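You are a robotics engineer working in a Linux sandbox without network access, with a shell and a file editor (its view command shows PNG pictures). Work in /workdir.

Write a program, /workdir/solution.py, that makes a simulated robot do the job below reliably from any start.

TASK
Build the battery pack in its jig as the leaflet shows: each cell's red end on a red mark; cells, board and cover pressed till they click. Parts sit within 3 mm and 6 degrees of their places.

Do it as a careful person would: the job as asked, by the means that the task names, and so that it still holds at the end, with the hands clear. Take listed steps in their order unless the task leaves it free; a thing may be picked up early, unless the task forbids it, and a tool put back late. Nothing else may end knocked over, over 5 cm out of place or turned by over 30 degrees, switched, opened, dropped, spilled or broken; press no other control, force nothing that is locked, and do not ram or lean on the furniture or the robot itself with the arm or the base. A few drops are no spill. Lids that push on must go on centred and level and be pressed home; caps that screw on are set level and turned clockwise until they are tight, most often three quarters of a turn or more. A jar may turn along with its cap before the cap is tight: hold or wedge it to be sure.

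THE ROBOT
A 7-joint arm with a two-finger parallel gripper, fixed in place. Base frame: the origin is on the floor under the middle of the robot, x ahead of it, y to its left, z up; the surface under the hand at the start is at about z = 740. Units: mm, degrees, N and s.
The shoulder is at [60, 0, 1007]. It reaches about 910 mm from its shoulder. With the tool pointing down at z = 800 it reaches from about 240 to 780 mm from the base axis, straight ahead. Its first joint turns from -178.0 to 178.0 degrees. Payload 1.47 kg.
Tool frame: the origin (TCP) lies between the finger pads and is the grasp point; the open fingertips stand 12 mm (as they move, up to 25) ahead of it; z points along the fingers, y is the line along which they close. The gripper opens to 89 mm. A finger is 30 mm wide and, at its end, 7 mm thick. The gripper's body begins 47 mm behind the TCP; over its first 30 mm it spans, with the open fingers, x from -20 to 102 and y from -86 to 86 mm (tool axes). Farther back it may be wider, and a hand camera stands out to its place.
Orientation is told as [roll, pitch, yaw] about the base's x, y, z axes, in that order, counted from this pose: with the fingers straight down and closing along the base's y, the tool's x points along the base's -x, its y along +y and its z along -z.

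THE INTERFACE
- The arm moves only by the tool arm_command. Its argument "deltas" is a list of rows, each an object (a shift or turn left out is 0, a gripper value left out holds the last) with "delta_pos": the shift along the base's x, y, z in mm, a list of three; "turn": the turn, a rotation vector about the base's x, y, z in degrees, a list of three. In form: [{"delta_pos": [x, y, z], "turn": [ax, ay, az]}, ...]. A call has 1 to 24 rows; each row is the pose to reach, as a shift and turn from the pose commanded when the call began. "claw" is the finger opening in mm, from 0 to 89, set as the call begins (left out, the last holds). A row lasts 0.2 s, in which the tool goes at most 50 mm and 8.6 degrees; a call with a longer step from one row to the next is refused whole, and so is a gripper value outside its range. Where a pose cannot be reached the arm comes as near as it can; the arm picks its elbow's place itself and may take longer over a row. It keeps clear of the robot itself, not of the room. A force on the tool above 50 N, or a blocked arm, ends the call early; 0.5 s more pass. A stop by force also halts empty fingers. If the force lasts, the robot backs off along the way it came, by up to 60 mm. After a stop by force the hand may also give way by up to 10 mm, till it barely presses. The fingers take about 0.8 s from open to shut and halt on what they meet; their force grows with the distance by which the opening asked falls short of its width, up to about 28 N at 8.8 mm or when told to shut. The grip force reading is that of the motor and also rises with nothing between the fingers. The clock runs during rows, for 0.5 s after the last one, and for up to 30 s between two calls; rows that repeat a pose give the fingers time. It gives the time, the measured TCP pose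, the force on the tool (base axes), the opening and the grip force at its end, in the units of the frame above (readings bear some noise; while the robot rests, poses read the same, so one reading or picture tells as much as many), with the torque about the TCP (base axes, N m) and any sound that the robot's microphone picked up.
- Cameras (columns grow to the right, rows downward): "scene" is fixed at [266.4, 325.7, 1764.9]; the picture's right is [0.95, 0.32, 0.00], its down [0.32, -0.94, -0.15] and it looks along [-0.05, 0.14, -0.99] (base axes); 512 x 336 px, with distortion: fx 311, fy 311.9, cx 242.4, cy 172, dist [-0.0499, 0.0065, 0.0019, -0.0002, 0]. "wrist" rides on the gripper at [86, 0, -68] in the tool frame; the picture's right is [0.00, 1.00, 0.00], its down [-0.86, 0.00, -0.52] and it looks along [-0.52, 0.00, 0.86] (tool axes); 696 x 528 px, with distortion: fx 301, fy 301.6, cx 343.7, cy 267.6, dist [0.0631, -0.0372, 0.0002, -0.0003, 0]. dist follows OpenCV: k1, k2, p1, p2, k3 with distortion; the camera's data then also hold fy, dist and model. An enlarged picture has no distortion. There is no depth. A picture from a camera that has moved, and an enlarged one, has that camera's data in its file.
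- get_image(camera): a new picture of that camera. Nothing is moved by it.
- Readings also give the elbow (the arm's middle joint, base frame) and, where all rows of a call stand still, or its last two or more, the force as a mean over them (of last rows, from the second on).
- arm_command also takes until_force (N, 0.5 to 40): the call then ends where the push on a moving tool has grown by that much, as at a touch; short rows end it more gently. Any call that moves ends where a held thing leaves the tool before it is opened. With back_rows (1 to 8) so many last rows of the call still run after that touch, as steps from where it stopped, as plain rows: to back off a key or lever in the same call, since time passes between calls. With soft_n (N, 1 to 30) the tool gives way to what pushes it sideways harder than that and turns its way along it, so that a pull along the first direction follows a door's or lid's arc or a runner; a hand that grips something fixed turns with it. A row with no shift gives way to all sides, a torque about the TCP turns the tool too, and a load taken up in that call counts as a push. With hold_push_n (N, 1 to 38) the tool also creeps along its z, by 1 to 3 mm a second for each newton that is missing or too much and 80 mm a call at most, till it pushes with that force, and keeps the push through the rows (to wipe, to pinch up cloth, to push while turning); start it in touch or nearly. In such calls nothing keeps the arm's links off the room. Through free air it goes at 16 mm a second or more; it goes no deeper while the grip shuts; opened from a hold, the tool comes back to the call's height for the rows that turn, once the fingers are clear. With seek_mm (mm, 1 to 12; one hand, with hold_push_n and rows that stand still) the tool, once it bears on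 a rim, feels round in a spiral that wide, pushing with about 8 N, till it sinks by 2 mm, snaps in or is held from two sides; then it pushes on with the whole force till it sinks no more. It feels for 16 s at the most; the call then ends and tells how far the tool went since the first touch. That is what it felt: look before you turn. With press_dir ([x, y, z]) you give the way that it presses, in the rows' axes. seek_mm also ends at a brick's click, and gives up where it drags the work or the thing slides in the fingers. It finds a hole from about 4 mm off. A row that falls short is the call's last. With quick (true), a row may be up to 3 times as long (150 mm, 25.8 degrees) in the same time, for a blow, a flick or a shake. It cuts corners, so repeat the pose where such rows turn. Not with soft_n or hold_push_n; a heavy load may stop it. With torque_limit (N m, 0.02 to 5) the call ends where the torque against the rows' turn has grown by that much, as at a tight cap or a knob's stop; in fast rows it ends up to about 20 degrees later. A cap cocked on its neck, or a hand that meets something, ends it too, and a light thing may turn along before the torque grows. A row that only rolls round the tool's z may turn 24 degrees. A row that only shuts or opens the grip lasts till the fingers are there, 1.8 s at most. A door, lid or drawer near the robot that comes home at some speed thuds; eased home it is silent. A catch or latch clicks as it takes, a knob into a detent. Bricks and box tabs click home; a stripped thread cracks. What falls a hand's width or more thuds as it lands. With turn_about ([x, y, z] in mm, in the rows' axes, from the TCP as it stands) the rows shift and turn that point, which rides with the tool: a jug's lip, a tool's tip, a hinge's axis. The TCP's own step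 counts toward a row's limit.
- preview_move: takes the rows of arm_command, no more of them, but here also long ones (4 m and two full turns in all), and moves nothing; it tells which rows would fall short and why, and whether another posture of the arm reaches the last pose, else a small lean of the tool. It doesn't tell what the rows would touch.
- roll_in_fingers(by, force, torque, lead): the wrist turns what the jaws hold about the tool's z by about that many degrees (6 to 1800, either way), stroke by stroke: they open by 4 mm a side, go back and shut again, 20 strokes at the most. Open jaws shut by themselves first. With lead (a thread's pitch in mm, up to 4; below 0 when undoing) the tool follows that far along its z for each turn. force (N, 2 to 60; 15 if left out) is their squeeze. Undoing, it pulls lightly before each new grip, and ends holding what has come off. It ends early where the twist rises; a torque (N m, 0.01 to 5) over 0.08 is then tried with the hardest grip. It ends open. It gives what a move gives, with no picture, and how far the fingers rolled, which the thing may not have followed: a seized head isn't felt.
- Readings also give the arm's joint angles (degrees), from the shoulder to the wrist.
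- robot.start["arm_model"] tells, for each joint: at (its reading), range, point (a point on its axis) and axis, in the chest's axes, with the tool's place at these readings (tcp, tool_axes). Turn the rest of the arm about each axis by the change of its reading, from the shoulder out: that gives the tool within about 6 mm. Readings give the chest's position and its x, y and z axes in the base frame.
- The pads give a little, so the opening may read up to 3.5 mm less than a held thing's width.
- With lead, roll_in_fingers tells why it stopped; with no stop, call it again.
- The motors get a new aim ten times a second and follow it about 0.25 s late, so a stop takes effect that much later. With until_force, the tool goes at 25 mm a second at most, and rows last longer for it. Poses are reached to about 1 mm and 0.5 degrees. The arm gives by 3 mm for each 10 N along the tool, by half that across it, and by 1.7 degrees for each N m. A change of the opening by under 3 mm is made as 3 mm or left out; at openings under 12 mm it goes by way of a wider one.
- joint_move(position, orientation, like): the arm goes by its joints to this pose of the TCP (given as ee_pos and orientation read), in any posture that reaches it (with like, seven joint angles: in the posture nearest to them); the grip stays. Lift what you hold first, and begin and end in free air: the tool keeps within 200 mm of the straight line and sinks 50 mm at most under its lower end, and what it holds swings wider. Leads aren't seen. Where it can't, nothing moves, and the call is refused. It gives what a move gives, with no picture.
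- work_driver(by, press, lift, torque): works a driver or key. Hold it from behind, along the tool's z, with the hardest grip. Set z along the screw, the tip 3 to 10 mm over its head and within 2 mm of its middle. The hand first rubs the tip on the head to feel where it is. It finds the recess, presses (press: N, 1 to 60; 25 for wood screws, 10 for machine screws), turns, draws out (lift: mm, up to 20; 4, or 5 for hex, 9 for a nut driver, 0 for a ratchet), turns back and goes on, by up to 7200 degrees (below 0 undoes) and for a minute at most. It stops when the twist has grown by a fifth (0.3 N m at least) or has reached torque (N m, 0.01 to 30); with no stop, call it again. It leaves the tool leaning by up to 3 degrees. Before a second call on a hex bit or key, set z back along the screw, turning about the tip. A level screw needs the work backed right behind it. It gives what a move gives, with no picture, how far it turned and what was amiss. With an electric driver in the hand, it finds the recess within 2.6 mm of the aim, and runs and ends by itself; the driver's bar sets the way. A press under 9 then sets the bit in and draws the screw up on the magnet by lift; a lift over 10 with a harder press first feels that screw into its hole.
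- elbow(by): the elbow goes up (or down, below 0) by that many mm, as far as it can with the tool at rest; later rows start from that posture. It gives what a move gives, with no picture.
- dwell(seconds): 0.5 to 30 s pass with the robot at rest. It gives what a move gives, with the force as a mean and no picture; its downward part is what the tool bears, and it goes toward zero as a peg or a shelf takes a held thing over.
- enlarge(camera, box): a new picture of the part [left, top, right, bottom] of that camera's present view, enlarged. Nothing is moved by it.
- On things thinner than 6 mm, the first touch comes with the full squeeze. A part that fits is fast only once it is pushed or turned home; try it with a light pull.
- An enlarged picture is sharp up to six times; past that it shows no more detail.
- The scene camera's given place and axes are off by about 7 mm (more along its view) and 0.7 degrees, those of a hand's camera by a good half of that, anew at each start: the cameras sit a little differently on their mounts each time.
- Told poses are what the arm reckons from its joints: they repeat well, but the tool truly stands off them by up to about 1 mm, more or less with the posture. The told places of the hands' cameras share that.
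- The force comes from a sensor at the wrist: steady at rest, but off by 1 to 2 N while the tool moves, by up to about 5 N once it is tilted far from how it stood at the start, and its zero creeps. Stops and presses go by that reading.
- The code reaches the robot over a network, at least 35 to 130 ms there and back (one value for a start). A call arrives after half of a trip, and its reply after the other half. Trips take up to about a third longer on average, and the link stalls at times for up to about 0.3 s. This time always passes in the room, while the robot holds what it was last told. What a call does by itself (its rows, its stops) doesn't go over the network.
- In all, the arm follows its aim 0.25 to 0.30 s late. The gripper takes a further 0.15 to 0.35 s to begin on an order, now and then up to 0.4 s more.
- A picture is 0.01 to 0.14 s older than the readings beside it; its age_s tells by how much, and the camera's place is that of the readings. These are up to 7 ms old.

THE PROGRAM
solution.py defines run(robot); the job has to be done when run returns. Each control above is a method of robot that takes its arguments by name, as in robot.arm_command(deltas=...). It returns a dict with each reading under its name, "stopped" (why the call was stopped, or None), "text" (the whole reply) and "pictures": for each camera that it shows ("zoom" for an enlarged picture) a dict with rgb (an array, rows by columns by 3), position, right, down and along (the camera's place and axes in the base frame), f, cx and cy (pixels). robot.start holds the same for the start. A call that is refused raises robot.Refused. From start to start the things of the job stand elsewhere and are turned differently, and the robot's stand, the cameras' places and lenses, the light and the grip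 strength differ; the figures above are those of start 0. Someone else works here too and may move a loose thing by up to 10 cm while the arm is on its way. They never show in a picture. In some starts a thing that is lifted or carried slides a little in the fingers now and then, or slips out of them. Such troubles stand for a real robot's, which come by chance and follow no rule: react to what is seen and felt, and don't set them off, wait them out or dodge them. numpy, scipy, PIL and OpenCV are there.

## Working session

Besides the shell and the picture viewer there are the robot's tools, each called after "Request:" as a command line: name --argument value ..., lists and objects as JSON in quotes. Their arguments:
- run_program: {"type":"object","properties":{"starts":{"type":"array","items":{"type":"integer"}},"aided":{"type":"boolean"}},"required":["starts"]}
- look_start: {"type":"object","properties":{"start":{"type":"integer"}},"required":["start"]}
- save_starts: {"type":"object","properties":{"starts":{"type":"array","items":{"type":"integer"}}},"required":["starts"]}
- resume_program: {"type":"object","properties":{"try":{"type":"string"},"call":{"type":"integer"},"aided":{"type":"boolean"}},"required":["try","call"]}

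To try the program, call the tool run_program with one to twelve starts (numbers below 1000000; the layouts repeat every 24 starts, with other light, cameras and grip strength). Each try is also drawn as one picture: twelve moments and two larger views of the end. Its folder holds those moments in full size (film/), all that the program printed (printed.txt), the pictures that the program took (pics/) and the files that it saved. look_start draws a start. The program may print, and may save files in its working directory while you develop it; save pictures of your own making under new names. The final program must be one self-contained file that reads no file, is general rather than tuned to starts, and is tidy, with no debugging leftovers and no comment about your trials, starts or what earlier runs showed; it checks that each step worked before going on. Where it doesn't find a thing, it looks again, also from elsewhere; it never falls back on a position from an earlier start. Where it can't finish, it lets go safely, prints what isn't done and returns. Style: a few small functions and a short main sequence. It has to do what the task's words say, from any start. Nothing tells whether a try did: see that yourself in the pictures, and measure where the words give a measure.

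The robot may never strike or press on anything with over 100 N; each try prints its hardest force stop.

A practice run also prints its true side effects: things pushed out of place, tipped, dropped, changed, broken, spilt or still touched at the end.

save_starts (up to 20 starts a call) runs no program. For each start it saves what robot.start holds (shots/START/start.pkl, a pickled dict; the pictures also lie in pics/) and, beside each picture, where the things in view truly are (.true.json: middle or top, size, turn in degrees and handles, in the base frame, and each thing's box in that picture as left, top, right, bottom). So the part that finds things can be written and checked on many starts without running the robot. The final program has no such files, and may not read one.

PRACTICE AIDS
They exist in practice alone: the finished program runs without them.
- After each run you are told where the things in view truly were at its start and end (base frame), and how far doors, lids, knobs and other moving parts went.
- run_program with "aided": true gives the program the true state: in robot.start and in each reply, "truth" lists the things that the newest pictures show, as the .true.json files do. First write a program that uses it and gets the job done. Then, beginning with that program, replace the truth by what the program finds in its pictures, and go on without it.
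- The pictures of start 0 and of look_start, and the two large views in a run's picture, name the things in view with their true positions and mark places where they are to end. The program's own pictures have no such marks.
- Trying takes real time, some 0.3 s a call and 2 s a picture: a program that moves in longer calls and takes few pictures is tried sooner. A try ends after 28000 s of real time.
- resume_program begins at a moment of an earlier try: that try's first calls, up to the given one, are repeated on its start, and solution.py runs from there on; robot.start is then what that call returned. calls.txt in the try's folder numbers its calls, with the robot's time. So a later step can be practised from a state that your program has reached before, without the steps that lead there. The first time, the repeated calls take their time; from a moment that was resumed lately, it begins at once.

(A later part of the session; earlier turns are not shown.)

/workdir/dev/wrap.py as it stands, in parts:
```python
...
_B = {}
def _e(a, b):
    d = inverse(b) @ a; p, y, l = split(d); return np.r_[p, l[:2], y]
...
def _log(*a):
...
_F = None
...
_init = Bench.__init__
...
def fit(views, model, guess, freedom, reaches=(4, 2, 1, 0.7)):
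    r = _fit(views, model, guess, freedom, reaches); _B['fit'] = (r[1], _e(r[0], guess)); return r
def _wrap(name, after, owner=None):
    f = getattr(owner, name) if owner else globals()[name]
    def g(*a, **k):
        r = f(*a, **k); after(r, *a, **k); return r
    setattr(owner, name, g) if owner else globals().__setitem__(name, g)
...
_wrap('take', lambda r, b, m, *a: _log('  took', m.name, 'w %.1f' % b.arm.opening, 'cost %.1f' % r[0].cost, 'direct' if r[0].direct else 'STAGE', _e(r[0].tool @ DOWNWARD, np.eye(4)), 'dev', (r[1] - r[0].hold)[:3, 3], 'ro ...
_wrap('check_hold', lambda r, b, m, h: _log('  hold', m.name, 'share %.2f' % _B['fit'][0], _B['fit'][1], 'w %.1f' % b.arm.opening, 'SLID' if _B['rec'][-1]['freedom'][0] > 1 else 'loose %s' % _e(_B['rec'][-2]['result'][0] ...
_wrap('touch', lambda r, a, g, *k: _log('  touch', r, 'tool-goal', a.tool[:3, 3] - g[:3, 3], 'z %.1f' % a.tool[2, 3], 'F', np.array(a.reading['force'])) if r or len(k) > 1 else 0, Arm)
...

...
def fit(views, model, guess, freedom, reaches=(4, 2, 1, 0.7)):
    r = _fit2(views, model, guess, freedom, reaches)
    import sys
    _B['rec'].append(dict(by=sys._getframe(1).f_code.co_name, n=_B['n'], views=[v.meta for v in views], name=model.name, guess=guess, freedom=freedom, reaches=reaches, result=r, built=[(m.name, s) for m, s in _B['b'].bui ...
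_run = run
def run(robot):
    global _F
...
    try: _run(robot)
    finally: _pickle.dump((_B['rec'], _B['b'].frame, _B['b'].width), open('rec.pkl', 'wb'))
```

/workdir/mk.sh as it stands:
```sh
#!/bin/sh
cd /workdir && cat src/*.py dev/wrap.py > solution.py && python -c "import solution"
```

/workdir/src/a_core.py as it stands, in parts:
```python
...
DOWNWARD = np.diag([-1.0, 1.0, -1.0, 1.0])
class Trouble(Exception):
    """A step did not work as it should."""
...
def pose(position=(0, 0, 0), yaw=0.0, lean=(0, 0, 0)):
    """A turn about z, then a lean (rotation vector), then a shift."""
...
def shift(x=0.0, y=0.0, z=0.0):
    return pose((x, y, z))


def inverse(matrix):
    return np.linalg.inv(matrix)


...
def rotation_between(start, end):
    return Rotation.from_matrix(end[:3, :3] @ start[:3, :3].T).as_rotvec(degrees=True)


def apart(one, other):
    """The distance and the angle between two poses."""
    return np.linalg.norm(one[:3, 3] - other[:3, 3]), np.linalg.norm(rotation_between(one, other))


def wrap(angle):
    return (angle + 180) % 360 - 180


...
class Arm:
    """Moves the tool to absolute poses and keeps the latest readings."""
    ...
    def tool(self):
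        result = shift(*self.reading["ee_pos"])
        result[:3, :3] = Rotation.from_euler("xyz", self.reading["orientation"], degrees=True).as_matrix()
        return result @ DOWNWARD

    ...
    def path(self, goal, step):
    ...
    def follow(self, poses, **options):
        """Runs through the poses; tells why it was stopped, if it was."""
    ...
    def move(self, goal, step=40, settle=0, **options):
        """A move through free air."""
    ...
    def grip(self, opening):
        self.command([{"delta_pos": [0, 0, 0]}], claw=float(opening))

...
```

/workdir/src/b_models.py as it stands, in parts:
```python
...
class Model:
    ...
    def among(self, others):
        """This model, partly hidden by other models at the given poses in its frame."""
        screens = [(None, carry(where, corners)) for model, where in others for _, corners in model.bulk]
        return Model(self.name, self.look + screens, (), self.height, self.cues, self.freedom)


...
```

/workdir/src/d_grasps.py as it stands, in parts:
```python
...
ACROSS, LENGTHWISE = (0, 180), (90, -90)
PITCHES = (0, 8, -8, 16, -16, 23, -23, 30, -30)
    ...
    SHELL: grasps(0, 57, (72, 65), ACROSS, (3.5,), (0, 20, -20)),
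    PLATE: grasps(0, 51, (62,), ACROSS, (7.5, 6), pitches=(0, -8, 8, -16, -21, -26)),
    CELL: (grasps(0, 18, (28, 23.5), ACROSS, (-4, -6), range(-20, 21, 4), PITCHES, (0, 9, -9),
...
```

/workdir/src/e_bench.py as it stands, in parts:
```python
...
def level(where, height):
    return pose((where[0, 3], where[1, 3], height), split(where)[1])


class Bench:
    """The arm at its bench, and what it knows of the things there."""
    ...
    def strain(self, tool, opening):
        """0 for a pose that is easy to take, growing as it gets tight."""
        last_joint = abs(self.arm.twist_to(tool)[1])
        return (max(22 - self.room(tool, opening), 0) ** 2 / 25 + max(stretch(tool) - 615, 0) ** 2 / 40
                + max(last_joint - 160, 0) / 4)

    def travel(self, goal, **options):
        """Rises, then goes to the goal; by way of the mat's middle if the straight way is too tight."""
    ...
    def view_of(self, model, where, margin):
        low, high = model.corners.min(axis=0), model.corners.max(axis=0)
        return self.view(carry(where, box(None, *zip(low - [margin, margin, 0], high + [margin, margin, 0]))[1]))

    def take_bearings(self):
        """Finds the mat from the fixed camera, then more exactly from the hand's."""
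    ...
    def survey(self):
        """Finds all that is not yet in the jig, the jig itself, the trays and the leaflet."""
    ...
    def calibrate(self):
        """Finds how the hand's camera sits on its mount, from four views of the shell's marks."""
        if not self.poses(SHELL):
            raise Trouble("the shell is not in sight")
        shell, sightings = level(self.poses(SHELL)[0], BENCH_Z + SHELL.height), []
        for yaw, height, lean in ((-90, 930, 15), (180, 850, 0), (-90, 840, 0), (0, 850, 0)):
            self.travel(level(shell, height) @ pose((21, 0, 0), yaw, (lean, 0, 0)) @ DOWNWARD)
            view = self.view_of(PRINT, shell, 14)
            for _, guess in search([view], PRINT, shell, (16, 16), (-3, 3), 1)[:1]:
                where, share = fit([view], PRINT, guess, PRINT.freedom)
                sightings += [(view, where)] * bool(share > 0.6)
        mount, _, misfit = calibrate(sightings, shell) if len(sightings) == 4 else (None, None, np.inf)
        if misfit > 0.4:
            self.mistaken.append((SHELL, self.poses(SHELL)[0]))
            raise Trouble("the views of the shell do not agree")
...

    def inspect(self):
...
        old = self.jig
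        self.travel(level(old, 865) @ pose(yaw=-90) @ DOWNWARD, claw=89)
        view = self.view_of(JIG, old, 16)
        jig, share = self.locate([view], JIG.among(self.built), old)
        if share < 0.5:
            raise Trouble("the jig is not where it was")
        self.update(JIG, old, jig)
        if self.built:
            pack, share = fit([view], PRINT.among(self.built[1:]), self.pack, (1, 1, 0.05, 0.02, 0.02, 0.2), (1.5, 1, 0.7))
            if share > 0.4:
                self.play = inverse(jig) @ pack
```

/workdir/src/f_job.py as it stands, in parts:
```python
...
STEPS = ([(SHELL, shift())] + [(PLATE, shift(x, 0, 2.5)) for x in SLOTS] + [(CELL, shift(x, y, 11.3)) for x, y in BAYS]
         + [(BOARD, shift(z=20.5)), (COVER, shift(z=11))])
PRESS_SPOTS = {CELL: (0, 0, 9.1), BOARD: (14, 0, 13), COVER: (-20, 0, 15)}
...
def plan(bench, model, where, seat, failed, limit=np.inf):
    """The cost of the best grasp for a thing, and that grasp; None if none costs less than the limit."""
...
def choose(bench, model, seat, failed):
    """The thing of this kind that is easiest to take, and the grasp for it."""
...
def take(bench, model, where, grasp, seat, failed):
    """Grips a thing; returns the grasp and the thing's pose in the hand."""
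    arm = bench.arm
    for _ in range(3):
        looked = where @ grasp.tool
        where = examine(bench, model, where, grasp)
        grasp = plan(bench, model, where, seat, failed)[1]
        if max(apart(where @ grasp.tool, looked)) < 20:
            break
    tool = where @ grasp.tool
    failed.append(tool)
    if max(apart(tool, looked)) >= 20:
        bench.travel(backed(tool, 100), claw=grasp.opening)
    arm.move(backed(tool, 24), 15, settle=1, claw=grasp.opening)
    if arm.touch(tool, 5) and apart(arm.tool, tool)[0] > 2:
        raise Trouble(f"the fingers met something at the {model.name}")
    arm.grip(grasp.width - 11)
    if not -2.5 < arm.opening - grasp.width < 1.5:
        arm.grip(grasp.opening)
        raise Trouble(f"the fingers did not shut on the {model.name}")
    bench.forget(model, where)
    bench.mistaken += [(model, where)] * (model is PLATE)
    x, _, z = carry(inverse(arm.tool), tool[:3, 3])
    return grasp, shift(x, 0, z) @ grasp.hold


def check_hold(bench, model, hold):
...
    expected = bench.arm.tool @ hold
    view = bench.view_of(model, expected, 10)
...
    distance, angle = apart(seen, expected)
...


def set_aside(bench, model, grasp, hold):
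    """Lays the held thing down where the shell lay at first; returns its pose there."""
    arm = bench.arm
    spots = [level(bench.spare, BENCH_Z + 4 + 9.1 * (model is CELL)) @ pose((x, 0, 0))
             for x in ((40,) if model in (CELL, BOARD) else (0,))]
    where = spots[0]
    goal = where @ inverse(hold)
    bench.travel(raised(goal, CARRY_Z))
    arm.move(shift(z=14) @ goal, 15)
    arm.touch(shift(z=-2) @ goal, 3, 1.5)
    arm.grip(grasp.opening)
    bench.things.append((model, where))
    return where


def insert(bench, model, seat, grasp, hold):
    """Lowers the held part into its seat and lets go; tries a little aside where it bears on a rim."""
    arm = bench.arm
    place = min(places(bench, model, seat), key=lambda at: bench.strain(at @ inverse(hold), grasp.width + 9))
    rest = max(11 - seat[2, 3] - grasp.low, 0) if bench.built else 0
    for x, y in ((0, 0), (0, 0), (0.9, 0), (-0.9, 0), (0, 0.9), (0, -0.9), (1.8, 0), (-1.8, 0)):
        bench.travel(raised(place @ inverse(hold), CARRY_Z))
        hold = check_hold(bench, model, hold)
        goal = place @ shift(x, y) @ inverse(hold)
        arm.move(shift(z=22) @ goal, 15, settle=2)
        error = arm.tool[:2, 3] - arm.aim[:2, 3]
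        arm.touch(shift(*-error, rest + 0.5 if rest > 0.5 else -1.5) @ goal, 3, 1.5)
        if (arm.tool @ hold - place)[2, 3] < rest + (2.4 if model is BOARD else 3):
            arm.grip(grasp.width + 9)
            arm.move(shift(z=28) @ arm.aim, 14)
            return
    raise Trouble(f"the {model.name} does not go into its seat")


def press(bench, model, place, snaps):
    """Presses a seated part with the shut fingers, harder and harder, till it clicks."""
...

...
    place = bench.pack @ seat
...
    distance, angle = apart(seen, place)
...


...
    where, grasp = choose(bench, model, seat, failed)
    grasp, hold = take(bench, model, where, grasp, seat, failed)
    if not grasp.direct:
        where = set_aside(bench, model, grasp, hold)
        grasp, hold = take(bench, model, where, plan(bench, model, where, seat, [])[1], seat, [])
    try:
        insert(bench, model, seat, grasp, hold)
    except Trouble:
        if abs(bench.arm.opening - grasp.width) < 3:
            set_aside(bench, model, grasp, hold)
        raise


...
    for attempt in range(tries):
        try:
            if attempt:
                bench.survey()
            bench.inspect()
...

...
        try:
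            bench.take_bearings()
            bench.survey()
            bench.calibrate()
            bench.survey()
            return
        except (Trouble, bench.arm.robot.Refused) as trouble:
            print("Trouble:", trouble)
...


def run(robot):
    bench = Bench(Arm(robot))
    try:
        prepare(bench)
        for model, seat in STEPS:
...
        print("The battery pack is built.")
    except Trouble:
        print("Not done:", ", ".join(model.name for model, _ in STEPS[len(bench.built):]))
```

View /workdir/pics/a.png

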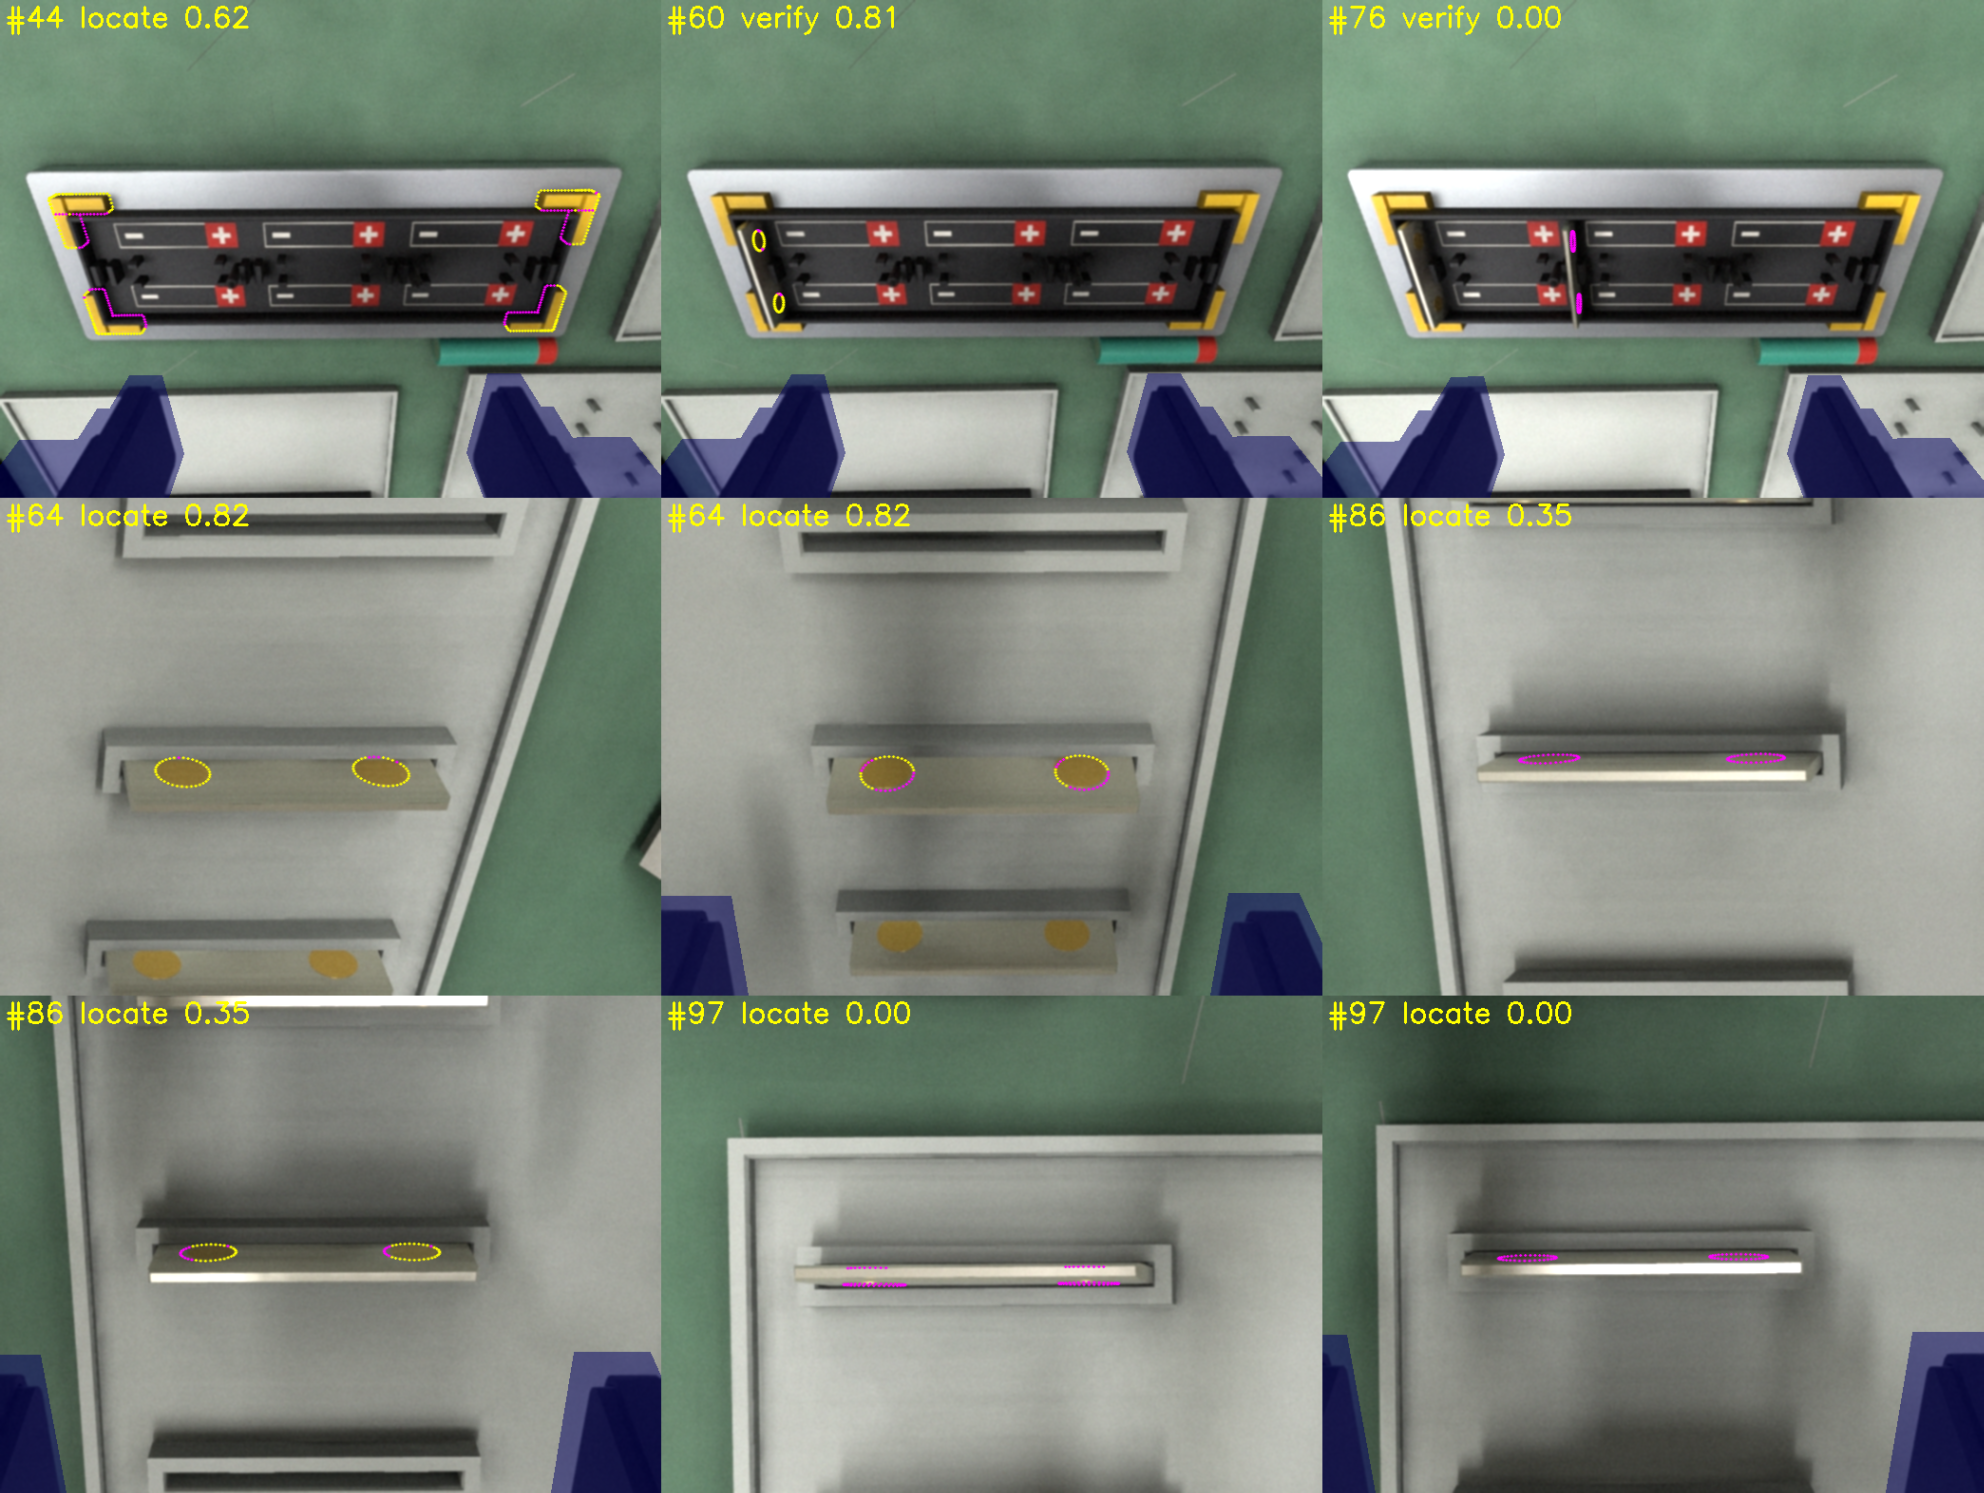

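```bash
cd /workdir && python - <<'E'
s=open('src/d_grasps.py').read()
s=s.replace("(7.5, 6), pitches=PITCHES)","(7.5, 6), pitches=(0, -8, 8, -16, -21, -26))")
open('src/d_grasps.py','w').write(s)
s=open('src/e_bench.py').read()
s=s.replace('"""Measures the jig and the shell in it anew; returns the picture."""','"""Measures the jig and the shell in it anew."""')
s=s.replace('''                self.play = inverse(jig) @ pack
        return view
''','''                self.play = inverse(jig) @ pack
''')
open('src/e_bench.py','w').write(s)
s=open('src/f_job.py').read()
a=s.index('def check_hold'); b=s.index('def set_aside')
s=s[:a]+'''def check_hold(bench, model, hold):
    """The held thing's pose in the hand, from a picture; the last estimate counts unless the thing has slid."""
    expected = bench.arm.tool @ hold
    view = bench.view_of(model, expected, 10)
    seen, share = fit([view], model, expected, (4, 1, 2, 0.5, 6, 0.5), (6, 4, 2, 1, 0.7))
    distance, angle = apart(seen, expected)
    if distance < 1.8 and angle < 2.5:
        seen, share = fit([view], model, expected, (0.2, 1, 0.1, 0.3, 0.5, 0.5), (2, 1, 0.7))
    return inverse(bench.arm.tool) @ seen if share > 0.4 else hold


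'''+s[b:]
a=s.index('def verify'); b=s.index('def prepare')
s=s[:a]+'''def sits(bench, model, seat):
    """Looks closely whether the part lies in its seat."""
    place = bench.pack @ seat
    look = min((level(place, place[2, 3] + 85) @ pose(yaw=yaw) @ DOWNWARD for yaw in ACROSS),
               key=lambda tool: bench.strain(tool, 89) + apart(tool, bench.arm.aim)[1] / 180)
    bench.travel(look, claw=89)
    screened = model.among([(kind, inverse(seat) @ at) for kind, at in bench.built[1:]])
    seen, share = fit([bench.view_of(model, place, 12)], screened, place, (2, 2, 1, 0.5, 3, 2), (3, 2, 1, 0.7))
    distance, angle = apart(seen, place)
    return share > 0.35 and distance < 2.8 and angle < 5


def bring(bench, model, seat, failed):
    """Fetches a part and lays it into its seat."""
    where, grasp = choose(bench, model, seat, failed)
    grasp, hold = take(bench, model, where, grasp, seat, failed)
    if not grasp.direct:
        where = set_aside(bench, model, grasp, hold)
        grasp, hold = take(bench, model, where, plan(bench, model, where, seat, [])[1], seat, [])
    try:
        insert(bench, model, seat, grasp, hold)
    except Trouble:
        if abs(bench.arm.opening - grasp.width) < 3:
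            set_aside(bench, model, grasp, hold)
        raise


def build(bench, model, seat, tries=7):
    """Does one step of the leaflet; after any trouble it looks at the whole bench anew and goes on from there."""
    failed, snaps = [], bench.arm.snaps
    for attempt in range(tries):
        try:
            if attempt:
                bench.survey()
            bench.inspect()
            if not (failed and sits(bench, model, seat)):
                bring(bench, model, seat, failed)
            if model in PRESS_SPOTS and bench.arm.snaps == snaps:
                press(bench, model, bench.pack @ seat, snaps)
            if not sits(bench, model, seat):
                raise Trouble(f"the {model.name} is not seen in its seat")
            bench.built.append((model, seat))
            return
        except (Trouble, bench.arm.robot.Refused) as trouble:
            print("Trouble:", trouble)
    raise Trouble(f"the {model.name} could not be put in")


'''+s[b:]
a=s.index('def prepare')
s=s[:a]+'''def prepare(bench, tries=4):
    """Finds the mat and the things on it, and calibrates the hand's camera."""
    for _ in range(tries):
        try:
            bench.take_bearings()
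            bench.survey()
            bench.calibrate()
            bench.survey()
            return
        except (Trouble, bench.arm.robot.Refused) as trouble:
            print("Trouble:", trouble)
    raise Trouble("the work place could not be made out")


def run(robot):
    bench = Bench(Arm(robot))
    try:
        prepare(bench)
        for model, seat in STEPS:
            build(bench, model, seat)
        print("The battery pack is built.")
    except Trouble:
        print("Not done:", ", ".join(model.name for model, _ in STEPS[len(bench.built):]))
'''
s=s.replace('''            arm.grip(grasp.width + 9)
            return place
''','''            arm.grip(grasp.width + 9)
            arm.move(shift(z=28) @ arm.aim, 14)
            return
''')
s=s.replace('''    arm = bench.arm
    arm.move(shift(z=28) @ arm.aim, 14)
    goal = min(''','''    arm = bench.arm
    goal = min(''')
open('src/f_job.py','w').write(s)
s=open('src/e_bench.py').read()
s=s.replace("        self.mount = mount\n","        self.mount, self.spare = mount, shell\n")
open('src/e_bench.py','w').write(s)
s=open('dev/wrap.py').read()
s=s.replace("""    print('%5.0f #%d' % (_B['b'].arm.reading['t'], _B['n']), *a)""","""    _print('%5.0f #%d' % (_B['b'].arm.reading['t'], _B['n']), *a, file=_F, flush=True)
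_print = print
_F = None
def print(*a):
    _print(*a); _log('>>>', *a)""")
s=s.replace("    try: _run(robot)","    global _F\n    _F = open('log.txt', 'w')\n    try: _run(robot)")
s=s.replace("_wrap('verify', lambda r, b, m, s: _log('OK', m.name, 'share %.2f' % _B['fit'][0], _B['fit'][1]))","_wrap('sits', lambda r, b, m, s: _log('sits', r, m.name, 'share %.2f' % _B['fit'][0], _B['fit'][1]))")
s=s.replace("""_log('  hold', 'share %.2f' % _B['fit'][0], _B['fit'][1], 'w %.1f' % b.arm.opening, 'SLID' if r is not h else '')""","""_log('  hold', m.name, 'share %.2f' % _B['fit'][0], _B['fit'][1], 'w %.1f' % b.arm.opening, 'SLID' if _B['rec'][-1]['freedom'][0] > 1 else 'loose %s' % _e(_B['rec'][-2]['result'][0], _B['rec'][-2]['guess']))""")
open('dev/wrap.py','w').write(s)
E
./mk.sh
```

```text
(no output)
```

Request:
run_program --starts '[0]'

```text
start 0: the program ran to its end; ended at 450 s after 303 calls; force stops 0; side effects: none; picture: runs/019_start0/film.png
truly, at the start (base frame, mm): battery jig middle [110.0, 595.0, 749.0], turned 0.0 degrees; battery shell middle [30.0, 459.0, 756.0], turned 1.0 degrees; contact plate middle [293.0, 648.0, 753.0], turned 2.0 degrees; protection board middle [468.0, 459.0, 746.0], turned -136.0 degrees; battery cover middle [32.0, 371.0, 751.0], turned 1.0 degrees; lithium cell middle [206.0, 539.0, 749.0], turned 1.0 degrees; lithium cell middle [355.0, 378.0, 753.0], turned 180.0 degrees; lithium cell middle [208.0, 322.0, 749.0], turned 20.0 degrees; lithium cell middle [368.0, 502.0, 753.0], turned 14.0 degrees; lithium cell middle [247.0, 439.0, 753.0], turned 117.0 degrees; lithium cell middle [474.0, 676.0, 749.0], turned -91.0 degrees; shell tray middle [31.0, 415.0, 743.0], turned 1.0 degrees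; cell tray middle [305.0, 430.0, 747.0], turned 0.0 degrees
truly, at the end (base frame, mm): battery jig middle [110.0, 595.0, 749.0], turned 0.0 degrees; battery shell middle [110.0, 595.0, 764.0], turned 0.0 degrees; contact plate middle [7.0, 595.0, 763.0], turned 0.0 degrees; contact plate middle [76.0, 596.0, 763.0], turned 0.0 degrees; contact plate middle [28.0, 459.0, 753.0], turned 1.0 degrees; contact plate middle [34.0, 465.0, 753.0], turned -5.0 degrees; protection board middle [468.0, 459.0, 746.0], turned -136.0 degrees; battery cover middle [32.0, 371.0, 751.0], turned 1.0 degrees; lithium cell middle [206.0, 539.0, 749.0], turned 1.0 degrees; lithium cell middle [355.0, 378.0, 753.0], turned 180.0 degrees; lithium cell middle [368.0, 502.0, 753.0], turned 14.0 degrees; lithium cell middle [474.0, 676.0, 749.0], turned -91.0 degrees; plate tray middle [357.0, 618.0, 746.0], turned 3.0 degrees; cell tray middle [305.0, 430.0, 747.0], turned 0.0 degrees; battery leaflet middle [157.0, 839.0, 873.0], turned -6.0 degrees; shell tray middle [31.0, 415.0, 743.0], turned 1.0 degrees
truly, parts that move: print key slides from 0 (shut) to 2 (open) mm: -0 at the start, -0 to -0 on the way, -0 at the end
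Trouble: the contact plate is not seen in its seat
Trouble: the contact plate does not go into its seat
Trouble: a pose is out of reach
Trouble: the contact plate is not where it was seen
Trouble: the contact plate is not where it was seen
Trouble: the contact plate is not where it was seen
Trouble: the contact plate is not where it was seen
Trouble: the contact plate is not where it was seen
Trouble: the contact plate is not where it was seen
Trouble: the contact plate is not where it was seen
Trouble: the contact plate is not where it was seen
Not done: contact plate, contact plate, cell, cell, cell, cell, cell, cell, board, cover
```

```bash
cd /workdir && grep -v survey runs/019_start0/log.txt | cut -c1-190 | head -90
```

```text
   26 #17 mount [-0.  -2.6 -4.2 -0.4  0.2  0.2]
   38 #23   locate jig share 0.90 [-425.7  294.3   11.7    0.     0.    -0.8] moved [ 0.5 -0.6 -0.1  0.   0.   0. ]
   38 #23   inspect play [0.0, 0.0, 0.0] share 0.90
   44 #27   locate shell share 0.89 [-506.   158.4    3.9   -0.     0.1    0.1] moved [ 1.8 -0.9  0.8  0.   0.2 -0. ]
   49 #30   took shell w 57.4 cost 1.5 direct [ 0.   0.  25.5  0.   0.   0. ] dev [-0.1  0.   0.8] room 62 stretch 383
   53 #33   hold shell share 0.91 [-0.2 -0.9  0.   0.   0.3  0.1] w 57.4 loose [-0.6 -0.9  0.3 -0.   0.4  0.1]
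   58 #35   touch True tool-goal [0.1 0.2 5.4] z 781.9 F [ 0.3 -0.6 -0.4]
   61 #38   hold shell share 0.90 [ 0.1 -0.2  0.1  0.  -0.1 -0. ] w 57.4 loose [-0.2 -0.2  0.6  0.   0.1 -0.1]
   66 #40   touch True tool-goal [ 0.5 -0.3  1.8] z 778.2 F [ 0.2  0.1 -0.3]
   71 #45 sits True shell share 0.89 [-0.3  0.3  0.5  0.   0.2 -0. ]
   75 #47   inspect play [-0.06, 0.5, 0.0] share 0.91
   80 #51   locate contact plate share 0.73 [-241.5  346.4    4.1    0.    -0.     1.6] moved [-0.5  0.4  0.   0.  -0.1 -0.1]
   85 #54   took contact plate w 51.1 cost 1.2 direct [-1.2  0.  32.2  0.  -8.   0. ] dev [-0.2  0.  -0.6] room 45 stretch 600
   89 #57   hold contact plate share 1.00 [-0.2 -0.5 -0.1  0.  -0.2 -0. ] w 51.1 loose [-0.4 -0.5 -0.1  0.   0.6 -0. ]
   94 #59   touch False tool-goal [-0.3  0.1 -0.1] z 787.1 F [0.1 0.3 0.2]
   99 #64 sits True contact plate share 1.00 [-0.2 -0.2  0.2  0.  -0.3  0. ]
  103 #66   inspect play [0.16, 0.51, 0.02] share 0.91
  108 #70   locate contact plate share 0.81 [-199.4  347.5    4.1    0.    -0.1    1.7] moved [-0.4  0.2  0.   0.  -0.1  0. ]
  113 #73   took contact plate w 51.1 cost 1.2 direct [-1.2  0.  32.2  0.  -8.   0. ] dev [0.2 0.  0.5] room 39 stretch 615
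  117 #76   hold contact plate share 1.00 [-0.2 -0.6 -0.1  0.  -0.2 -0. ] w 51.1 loose [-0.6 -0.6 -0.2 -0.   0.8  0. ]
  122 #78   touch False tool-goal [-0.1 -0.2 -0.3] z 788.0 F [0.3 0.3 0.5]
  126 #83 sits False contact plate share 0.00 [ 0.  0.  0.  0.  0. -0.]
  126 #83 >>> Trouble: the contact plate is not seen in its seat
  138 #89   locate jig share 0.83 [-425.7  294.1   11.6    0.     0.    -0.8] moved [ 0.3 -1.8 -0.3  0.  -0.  -0. ]
  138 #89   inspect play [0.25, 0.53, -0.01] share 0.92
  141 #91 sits False contact plate share 0.00 [ 0.  0.  0.  0. -0.  0.]
  145 #95   locate contact plate share 0.88 [-158.4  349.     4.4    0.    -0.     1.8] moved [ 0.3  0.1  0.1  0.  -0.  -0.1]
  150 #98   took contact plate w 51.1 cost 2.4 direct [ -2.3   0.   33.6   0.  -16.    0. ] dev [-0.8  0.   0. ] room 37 stretch 618
  154 #101   hold contact plate share 1.00 [-0.1 -0.5 -0.1  0.  -0.1 -0. ] w 51.1 loose [ 0.1 -0.4 -0.4  0.2  0.4 -0.1]
  158 #103   touch True tool-goal [ 0.9  0.1 16.8] z 805.9 F [0.3 0.1 0.8]
  160 #106   hold contact plate share 1.00 [ 0.1 -0.   0.   0.1  0.1 -0.1] w 51.1 loose [ 0.4 -0.  -0.2  0.1  0.5 -0.1]
  163 #108   touch True tool-goal [ 0.1  0.2 16.8] z 805.9 F [0.5 0.2 0.8]
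  165 #111   hold contact plate share 1.00 [-0.1  0.2 -0.1 -0.  -0.2  0. ] w 51.1 loose [ 0.2  0.3 -0.5  0.1  0.5 -0. ]
  168 #113   touch True tool-goal [-0.1  0.3 16.6] z 805.8 F [0.6 0.2 0.5]
  171 #116   hold contact plate share 1.00 [ 0.1 -0.3  0.   0.1  0.1 -0.1] w 51.1 loose [ 0.3 -0.3 -0.2  0.1  0.5 -0. ]
  174 #118   touch True tool-goal [ 0.3  0.5 16.4] z 805.6 F [0.3 0.4 1. ]
  176 #121   hold contact plate share 1.00 [ 0.2  0.   0.1  0.   0.2 -0. ] w 51.1 loose [ 0.3  0.1 -0.   0.1  0.4 -0. ]
  179 #123   touch True tool-goal [ 0.4 -0.2 16.6] z 805.7 F [0.2 0.3 0.8]
  182 #126   hold contact plate share 1.00 [-0.1  0.2 -0.1  0.  -0.1 -0. ] w 51.1 loose [ 0.3  0.2 -0.5  0.1  0.3 -0. ]
  185 #128   touch True tool-goal [ 0.3  0.7 16.7] z 805.9 F [0.3 0.4 0.9]
  187 #131   hold contact plate share 1.00 [-0.1 -0.3 -0.1  0.  -0.1 -0. ] w 51.1 loose [ 0.3 -0.3 -0.4  0.   0.2 -0. ]
  191 #133   touch True tool-goal [ 0.3 -0.1  8.7] z 797.9 F [0.2 0.4 0.4]
  194 #136   hold contact plate share 1.00 [-0.   0.3 -0.  -0.  -0.   0. ] w 51.1 loose [ 0.3  0.3 -0.3 -0.   0.3  0. ]
  198 #138   touch True tool-goal [-0.4  0.   8. ] z 797.2 F [0.  0.  0.6]
  205 #142   touch True tool-goal [-0.1 -0.   2.4] z 777.8 F [0.3 0.5 0.4]
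  206 #143 >>> Trouble: the contact plate does not go into its seat
  219 #150   locate jig share 0.85 [-425.9  294.1   11.6    0.    -0.    -0.7] moved [ 0.2 -1.  -0.4  0.  -0.   0.1]
  219 #150   inspect play [0.59, 0.5, -0.01] share 0.91
  223 #152 sits False contact plate share 0.33 [ 0.2 -0.3 -0.1  0.   0.8  0.6]
  231 #157   locate contact plate share 0.81 [-116.3  350.5    4.     0.     0.1    1.9] moved [-0.1  0.7 -0.1  0.   0.1 -0. ]
  237 #160   took contact plate w 51.1 cost 3.9 direct [ -3.5   0.   34.6   0.  -26.    0. ] dev [ 0.2  0.  -0.1] room 21 stretch 620
  241 #163   hold contact plate share 1.00 [ 0.  -0.6  0.   0.   0.  -0. ] w 51.1 loose [-0.1 -0.6  0.1  0.   0.1  0. ]
  244 #165   touch True tool-goal [ 0.4  0.  16.4] z 806.6 F [0.4 0.3 0.8]
  247 #168   hold contact plate share 1.00 [-0.1  0.1 -0.1 -0.  -0.1  0. ] w 51.1 loose [ 0.2  0.  -0.3 -0.   0.3  0. ]
  250 #170   touch True tool-goal [-0.2  0.6 16.4] z 806.6 F [0.5 0.  1.2]
  252 #173   hold contact plate share 1.00 [-0.1 -0.1 -0.1 -0.  -0.1  0. ] w 51.1 loose [ 0.1 -0.1 -0.3 -0.   0.4  0. ]
  257 #175   touch True tool-goal [0.4 0.1 7.9] z 798.2 F [0.3 0.2 0.6]
  259 #178   hold contact plate share 1.00 [ 0.1 -0.   0.1  0.   0.2  0. ] w 51.1 loose [ 0.3 -0.   0.1  0.   0.5 -0. ]
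  262 #180   touch True tool-goal [-0.7  0.6 16.4] z 806.6 F [0.6 0.2 0.7]
  265 #183   hold contact plate share 1.00 [ 0.   0.1  0.   0.   0.  -0. ] w 51.1 loose [ 0.   0.1 -0.   0.   0.5 -0. ]
  268 #185   touch True tool-goal [-0.4  0.2 16.2] z 806.4 F [ 0.3 -0.2  0.5]
  270 #188   hold contact plate share 1.00 [-0.1 -0.2 -0.   0.  -0.1 -0. ] w 51.1 loose [-0.2 -0.2 -0.1  0.   0.6  0. ]
  273 #190   touch True tool-goal [ 0.   0.8 16.4] z 806.7 F [ 0.3 -0.1  0.5]
  276 #193   hold contact plate share 1.00 [-0.1 -0.1 -0.1  0.  -0.1 -0. ] w 51.1 loose [ 0.  -0.1 -0.4 -0.   0.4  0. ]
  280 #195   touch True tool-goal [-0.4  0.2  7.6] z 798.0 F [ 0.3 -0.1  0.9]
  282 #198   hold contact plate share 0.83 [ 0.1  0.   0.  -0.   0.1  0. ] w 51.1 loose [ 0.2  0.1  0.3  0.1  0.8 -0.1]
  286 #200   touch True tool-goal [ 0.1  0.4 16. ] z 806.3 F [0.1 0.4 0.3]
  291 #205 >>> Trouble: a pose is out of reach
  304 #213   locate jig share 0.84 [-425.8  294.1   11.7    0.    -0.    -0.8] moved [ 0.2 -0.7 -0.2  0.  -0.   0. ]
  304 #213   inspect play [0.5, 0.5, 0.0] share 0.92
  308 #215 sits False contact plate share 0.00 [ 0.  0.  0. -0.  0. -0.]
  316 #220   locate contact plate share 0.00 [-241.5  345.1    4.    -0.     0.     1.9] moved [ 0.  0.  0.  0. -0.  0.]
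  316 #220 >>> Trouble: the contact plate is not where it was seen
  328 #227   locate jig share 0.85 [-425.8  294.1   11.6    0.    -0.    -0.7] moved [ 0.3 -1.6 -0.4  0.   0.   0. ]
  328 #227   inspect play [0.5, 0.5, -0.02] share 0.91
  332 #229 sits True contact plate share 0.74 [-0.6 -0.6  0.  -0.   2.7 -0.1]
  333 #231 sits True contact plate share 0.74 [-0.4  0.2 -0.1  0.   2.5  0.3]
  337 #233   inspect play [0.53, 0.42, 0.01] share 0.91
  342 #237   locate contact plate share 0.00 [-200.6  347.2    4.2   -0.    -0.     1.9] moved [ 0.  0.  0.  0. -0. -0.]
  342 #237 >>> Trouble: the contact plate is not where it was seen
  355 #244   locate jig share 0.85 [-426.   294.    11.6    0.    -0.    -0.7] moved [ 0.2 -1.2 -0.4  0.  -0.   0.1]
  355 #244   inspect play [0.5, 0.47, 0.0] share 0.92
  360 #248   locate contact plate share 0.00 [-158.1  348.5    4.1   -0.     0.     1.9] moved [-0.  0.  0. -0.  0.  0.]
  360 #248 >>> Trouble: the contact plate is not where it was seen
  373 #255   locate jig share 0.85 [-425.7  294.1   11.7    0.    -0.    -0.8] moved [ 0.4 -0.7 -0.2  0.  -0.   0. ]
  373 #255   inspect play [0.49, 0.47, 0.01] share 0.92
  378 #259   locate contact plate share 0.00 [-115.7  349.2    3.9   -0.     0.     1.9] moved [ 0. -0.  0. -0.  0. -0.]
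  378 #259 >>> Trouble: the contact plate is not where it was seen
  391 #266   locate jig share 0.84 [-425.6  294.2   11.7    0.    -0.    -0.8] moved [ 0.3 -1.5 -0.3  0.  -0.  -0.1]
  391 #266   inspect play [0.48, 0.47, 0.01] share 0.91
```

```bash
cd /workdir/dev && python rec.py 019 64 83 152 229 && ls -la ../pics/a.png
```

```text
-rw-r--r-- 1 agent agent 1422243 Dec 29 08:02 ../pics/a.png
```

View /workdir/pics/a.png

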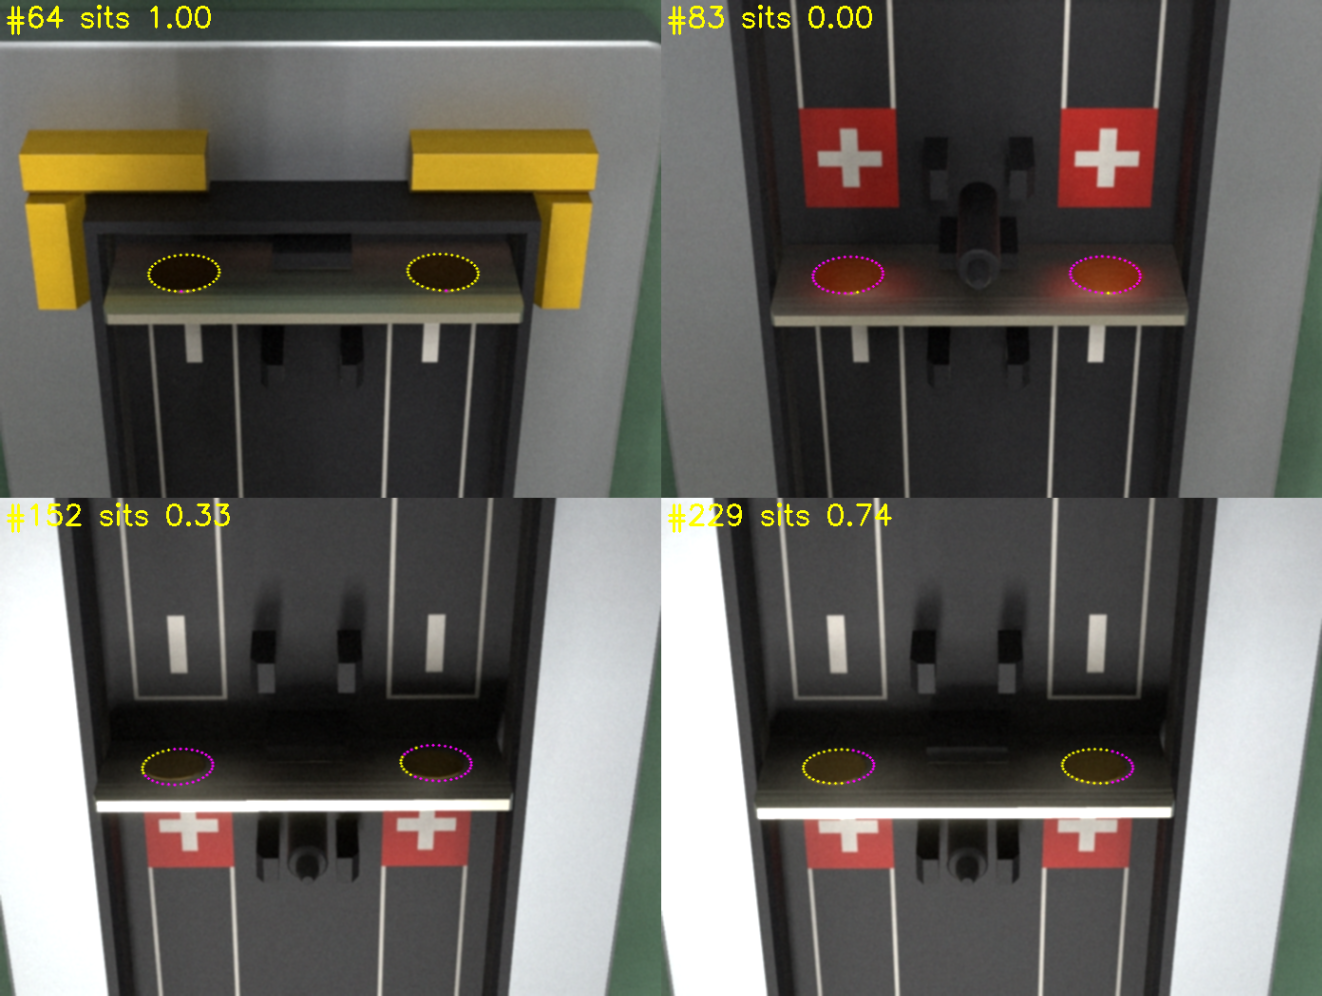

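```bash
cd /workdir && cat src/a_core.py > solution.py && cat >> solution.py <<'E'

def run(robot):
    np.set_printoptions(precision=2, suppress=True, linewidth=200)
    arm=Arm(robot); cmd=arm.tool
    def go(goal,step,settle=0,tag='',**o):
        arm.follow(arm.path(goal,step)+[goal]*settle,**o)
        if tag: print(tag,arm.tool[:3,3]-goal[:3,3],rotation_between(goal,arm.tool))
    for x in (110,180):
        G=pose((x,595,0),0)@DOWNWARD
        go(shift(z=900)@G,40); go(shift(z=835)@G,15,2,'835')
        go(shift(z=835)@G,15,3,'still')
        for rep in range(2):
            go(shift(z=812)@G,15,2,'812')
            go(shift(z=800)@G,1.5,0,'800 slow',until_force=3)
            go(shift(z=795)@G,1.5,0,'795 slow',until_force=3)
            go(shift(z=790)@G,1.5,0,'790 slow',until_force=3)
            go(shift(z=835)@G,15,2,'835')
        go(shift(z=800)@G,15,2,'800')
        for k in range(4):
            T=shift(z=800)@G; e=arm.tool
            goal=shift(*(T[:3,3]-e[:3,3]))@arm.aim; goal[:3,:3]=T[:3,:3]@e[:3,:3].T@arm.aim[:3,:3]
            arm.follow([goal]*2); print(' corr',arm.tool[:3,3]-T[:3,3],rotation_between(T,arm.tool))
        arm.follow(arm.path(shift(z=-10)@arm.aim,1.5),until_force=3); T=shift(z=790)@G; print(' down',arm.tool[:3,3]-T[:3,3],rotation_between(T,arm.tool))
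E
```

```text
(no output)
```

Request:
run_program --starts '[0]'

```text
start 0: the program ran to its end; ended at 61 s after 38 calls; force stops 0; side effects: none; picture: runs/020_start0/film.png
truly, at the start (base frame, mm): battery jig middle [110.0, 595.0, 749.0], turned 0.0 degrees; battery shell middle [30.0, 459.0, 756.0], turned 1.0 degrees; contact plate middle [293.0, 648.0, 753.0], turned 2.0 degrees; protection board middle [468.0, 459.0, 746.0], turned -136.0 degrees; battery cover middle [32.0, 371.0, 751.0], turned 1.0 degrees; lithium cell middle [206.0, 539.0, 749.0], turned 1.0 degrees; lithium cell middle [355.0, 378.0, 753.0], turned 180.0 degrees; lithium cell middle [208.0, 322.0, 749.0], turned 20.0 degrees; lithium cell middle [368.0, 502.0, 753.0], turned 14.0 degrees; lithium cell middle [247.0, 439.0, 753.0], turned 117.0 degrees; lithium cell middle [474.0, 676.0, 749.0], turned -91.0 degrees; shell tray middle [31.0, 415.0, 743.0], turned 1.0 degrees; cell tray middle [305.0, 430.0, 747.0], turned 0.0 degrees
truly, at the end (base frame, mm): battery jig middle [110.0, 595.0, 749.0], turned 0.0 degrees; battery shell middle [30.0, 459.0, 756.0], turned 1.0 degrees; contact plate middle [293.0, 648.0, 753.0], turned 2.0 degrees; contact plate middle [335.0, 650.0, 753.0], turned 2.0 degrees; contact plate middle [377.0, 652.0, 753.0], turned 2.0 degrees; protection board middle [468.0, 459.0, 746.0], turned -136.0 degrees; battery cover middle [32.0, 371.0, 751.0], turned 1.0 degrees; lithium cell middle [206.0, 539.0, 749.0], turned 1.0 degrees; lithium cell middle [355.0, 378.0, 753.0], turned 180.0 degrees; lithium cell middle [208.0, 322.0, 749.0], turned 20.0 degrees; lithium cell middle [368.0, 502.0, 753.0], turned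 14.0 degrees; lithium cell middle [247.0, 439.0, 753.0], turned 117.0 degrees; lithium cell middle [474.0, 676.0, 749.0], turned -91.0 degrees; plate tray middle [358.0, 619.0, 746.0], turned 2.0 degrees; cell tray middle [305.0, 430.0, 747.0], turned 0.0 degrees; battery leaflet middle [157.0, 839.0, 873.0], turned -6.0 degrees
835 [-0.1  0.1 -0.1] [0.  0.  0.1]
still [-0.1  0.2  0. ] [0.  0.  0.1]
812 [0.3 0.2 0.2] [0.  0.  0.1]
800 slow [ 0.1  0.2 -0.1] [0.  0.  0.1]
795 slow [-0.2 -0.5 -0.2] [0.  0.  0.1]
790 slow [ 0.  -0.3  0. ] [0.  0.  0.1]
835 [ 0.4 -0.2  0.4] [0.  0.  0.1]
812 [-0.4 -0.1  0.4] [0.  0.  0.1]
800 slow [ 0.1 -0.1  0.4] [0.  0.  0.1]
795 slow [ 0.3 -0.1 -0.4] [0.  0.  0.1]
790 slow [ 0.2 -0.1  0.5] [0.  0.  0.1]
835 [-0.2 -0.1  0.6] [0.  0.  0.1]
800 [-0.3 -0.3  0.5] [0.  0.  0.1]
 corr [ 0.6  0.2 -0.3] [0.  0.  0.1]
 corr [-0.4 -0.3 -0.2] [0.  0.  0.1]
 corr [-0.3 -0.3 -0.2] [ 0.   0.  -0.4]
 corr [0.5 1.  1.1] [0.  0.  0.1]
 down [1.  0.6 0. ] [0.  0.  0.1]
835 [-0.6 -0.1  0.3] [0.  0.  0.1]
still [-0.6  0.   0.2] [0.  0.  0.1]
812 [ 0.2 -0.3  0.3] [0.  0.  0.1]
800 slow [-0.1 -0.1  0.1] [0.  0.  0.1]
795 slow [-0.4 -0.3  0.4] [0.  0.  0.1]
790 slow [-0.1  0.2  0.4] [0.  0.  0.1]
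835 [ 0.1 -0.4  0. ] [0.  0.  0.1]
812 [ 0.1 -0.7  0.3] [0.  0.  0.1]
800 slow [-0.2 -0.3  0. ] [0.  0.  0.1]
795 slow [-0.3 -0.2  0.1] [0.  0.  0.1]
790 slow [-0.1  0.2  0. ] [0.  0.  0.1]
835 [-0.5 -0.5  0.3] [0.  0.  0.1]
800 [0.2 0.1 0.5] [0.  0.  0.1]
 corr [ 0.2 -0.2 -0.7] [0.  0.  0.1]
 corr [0.2 0.1 0.4] [0.  0.  0.1]
 corr [-0.8 -0.2  0.4] [ 0.   0.  -0.4]
 corr [ 0.1 -0.1 -0.6] [0.  0.  0.1]
 down [ 0.1  0.1 -0.5] [0.  0.  0.1]
```

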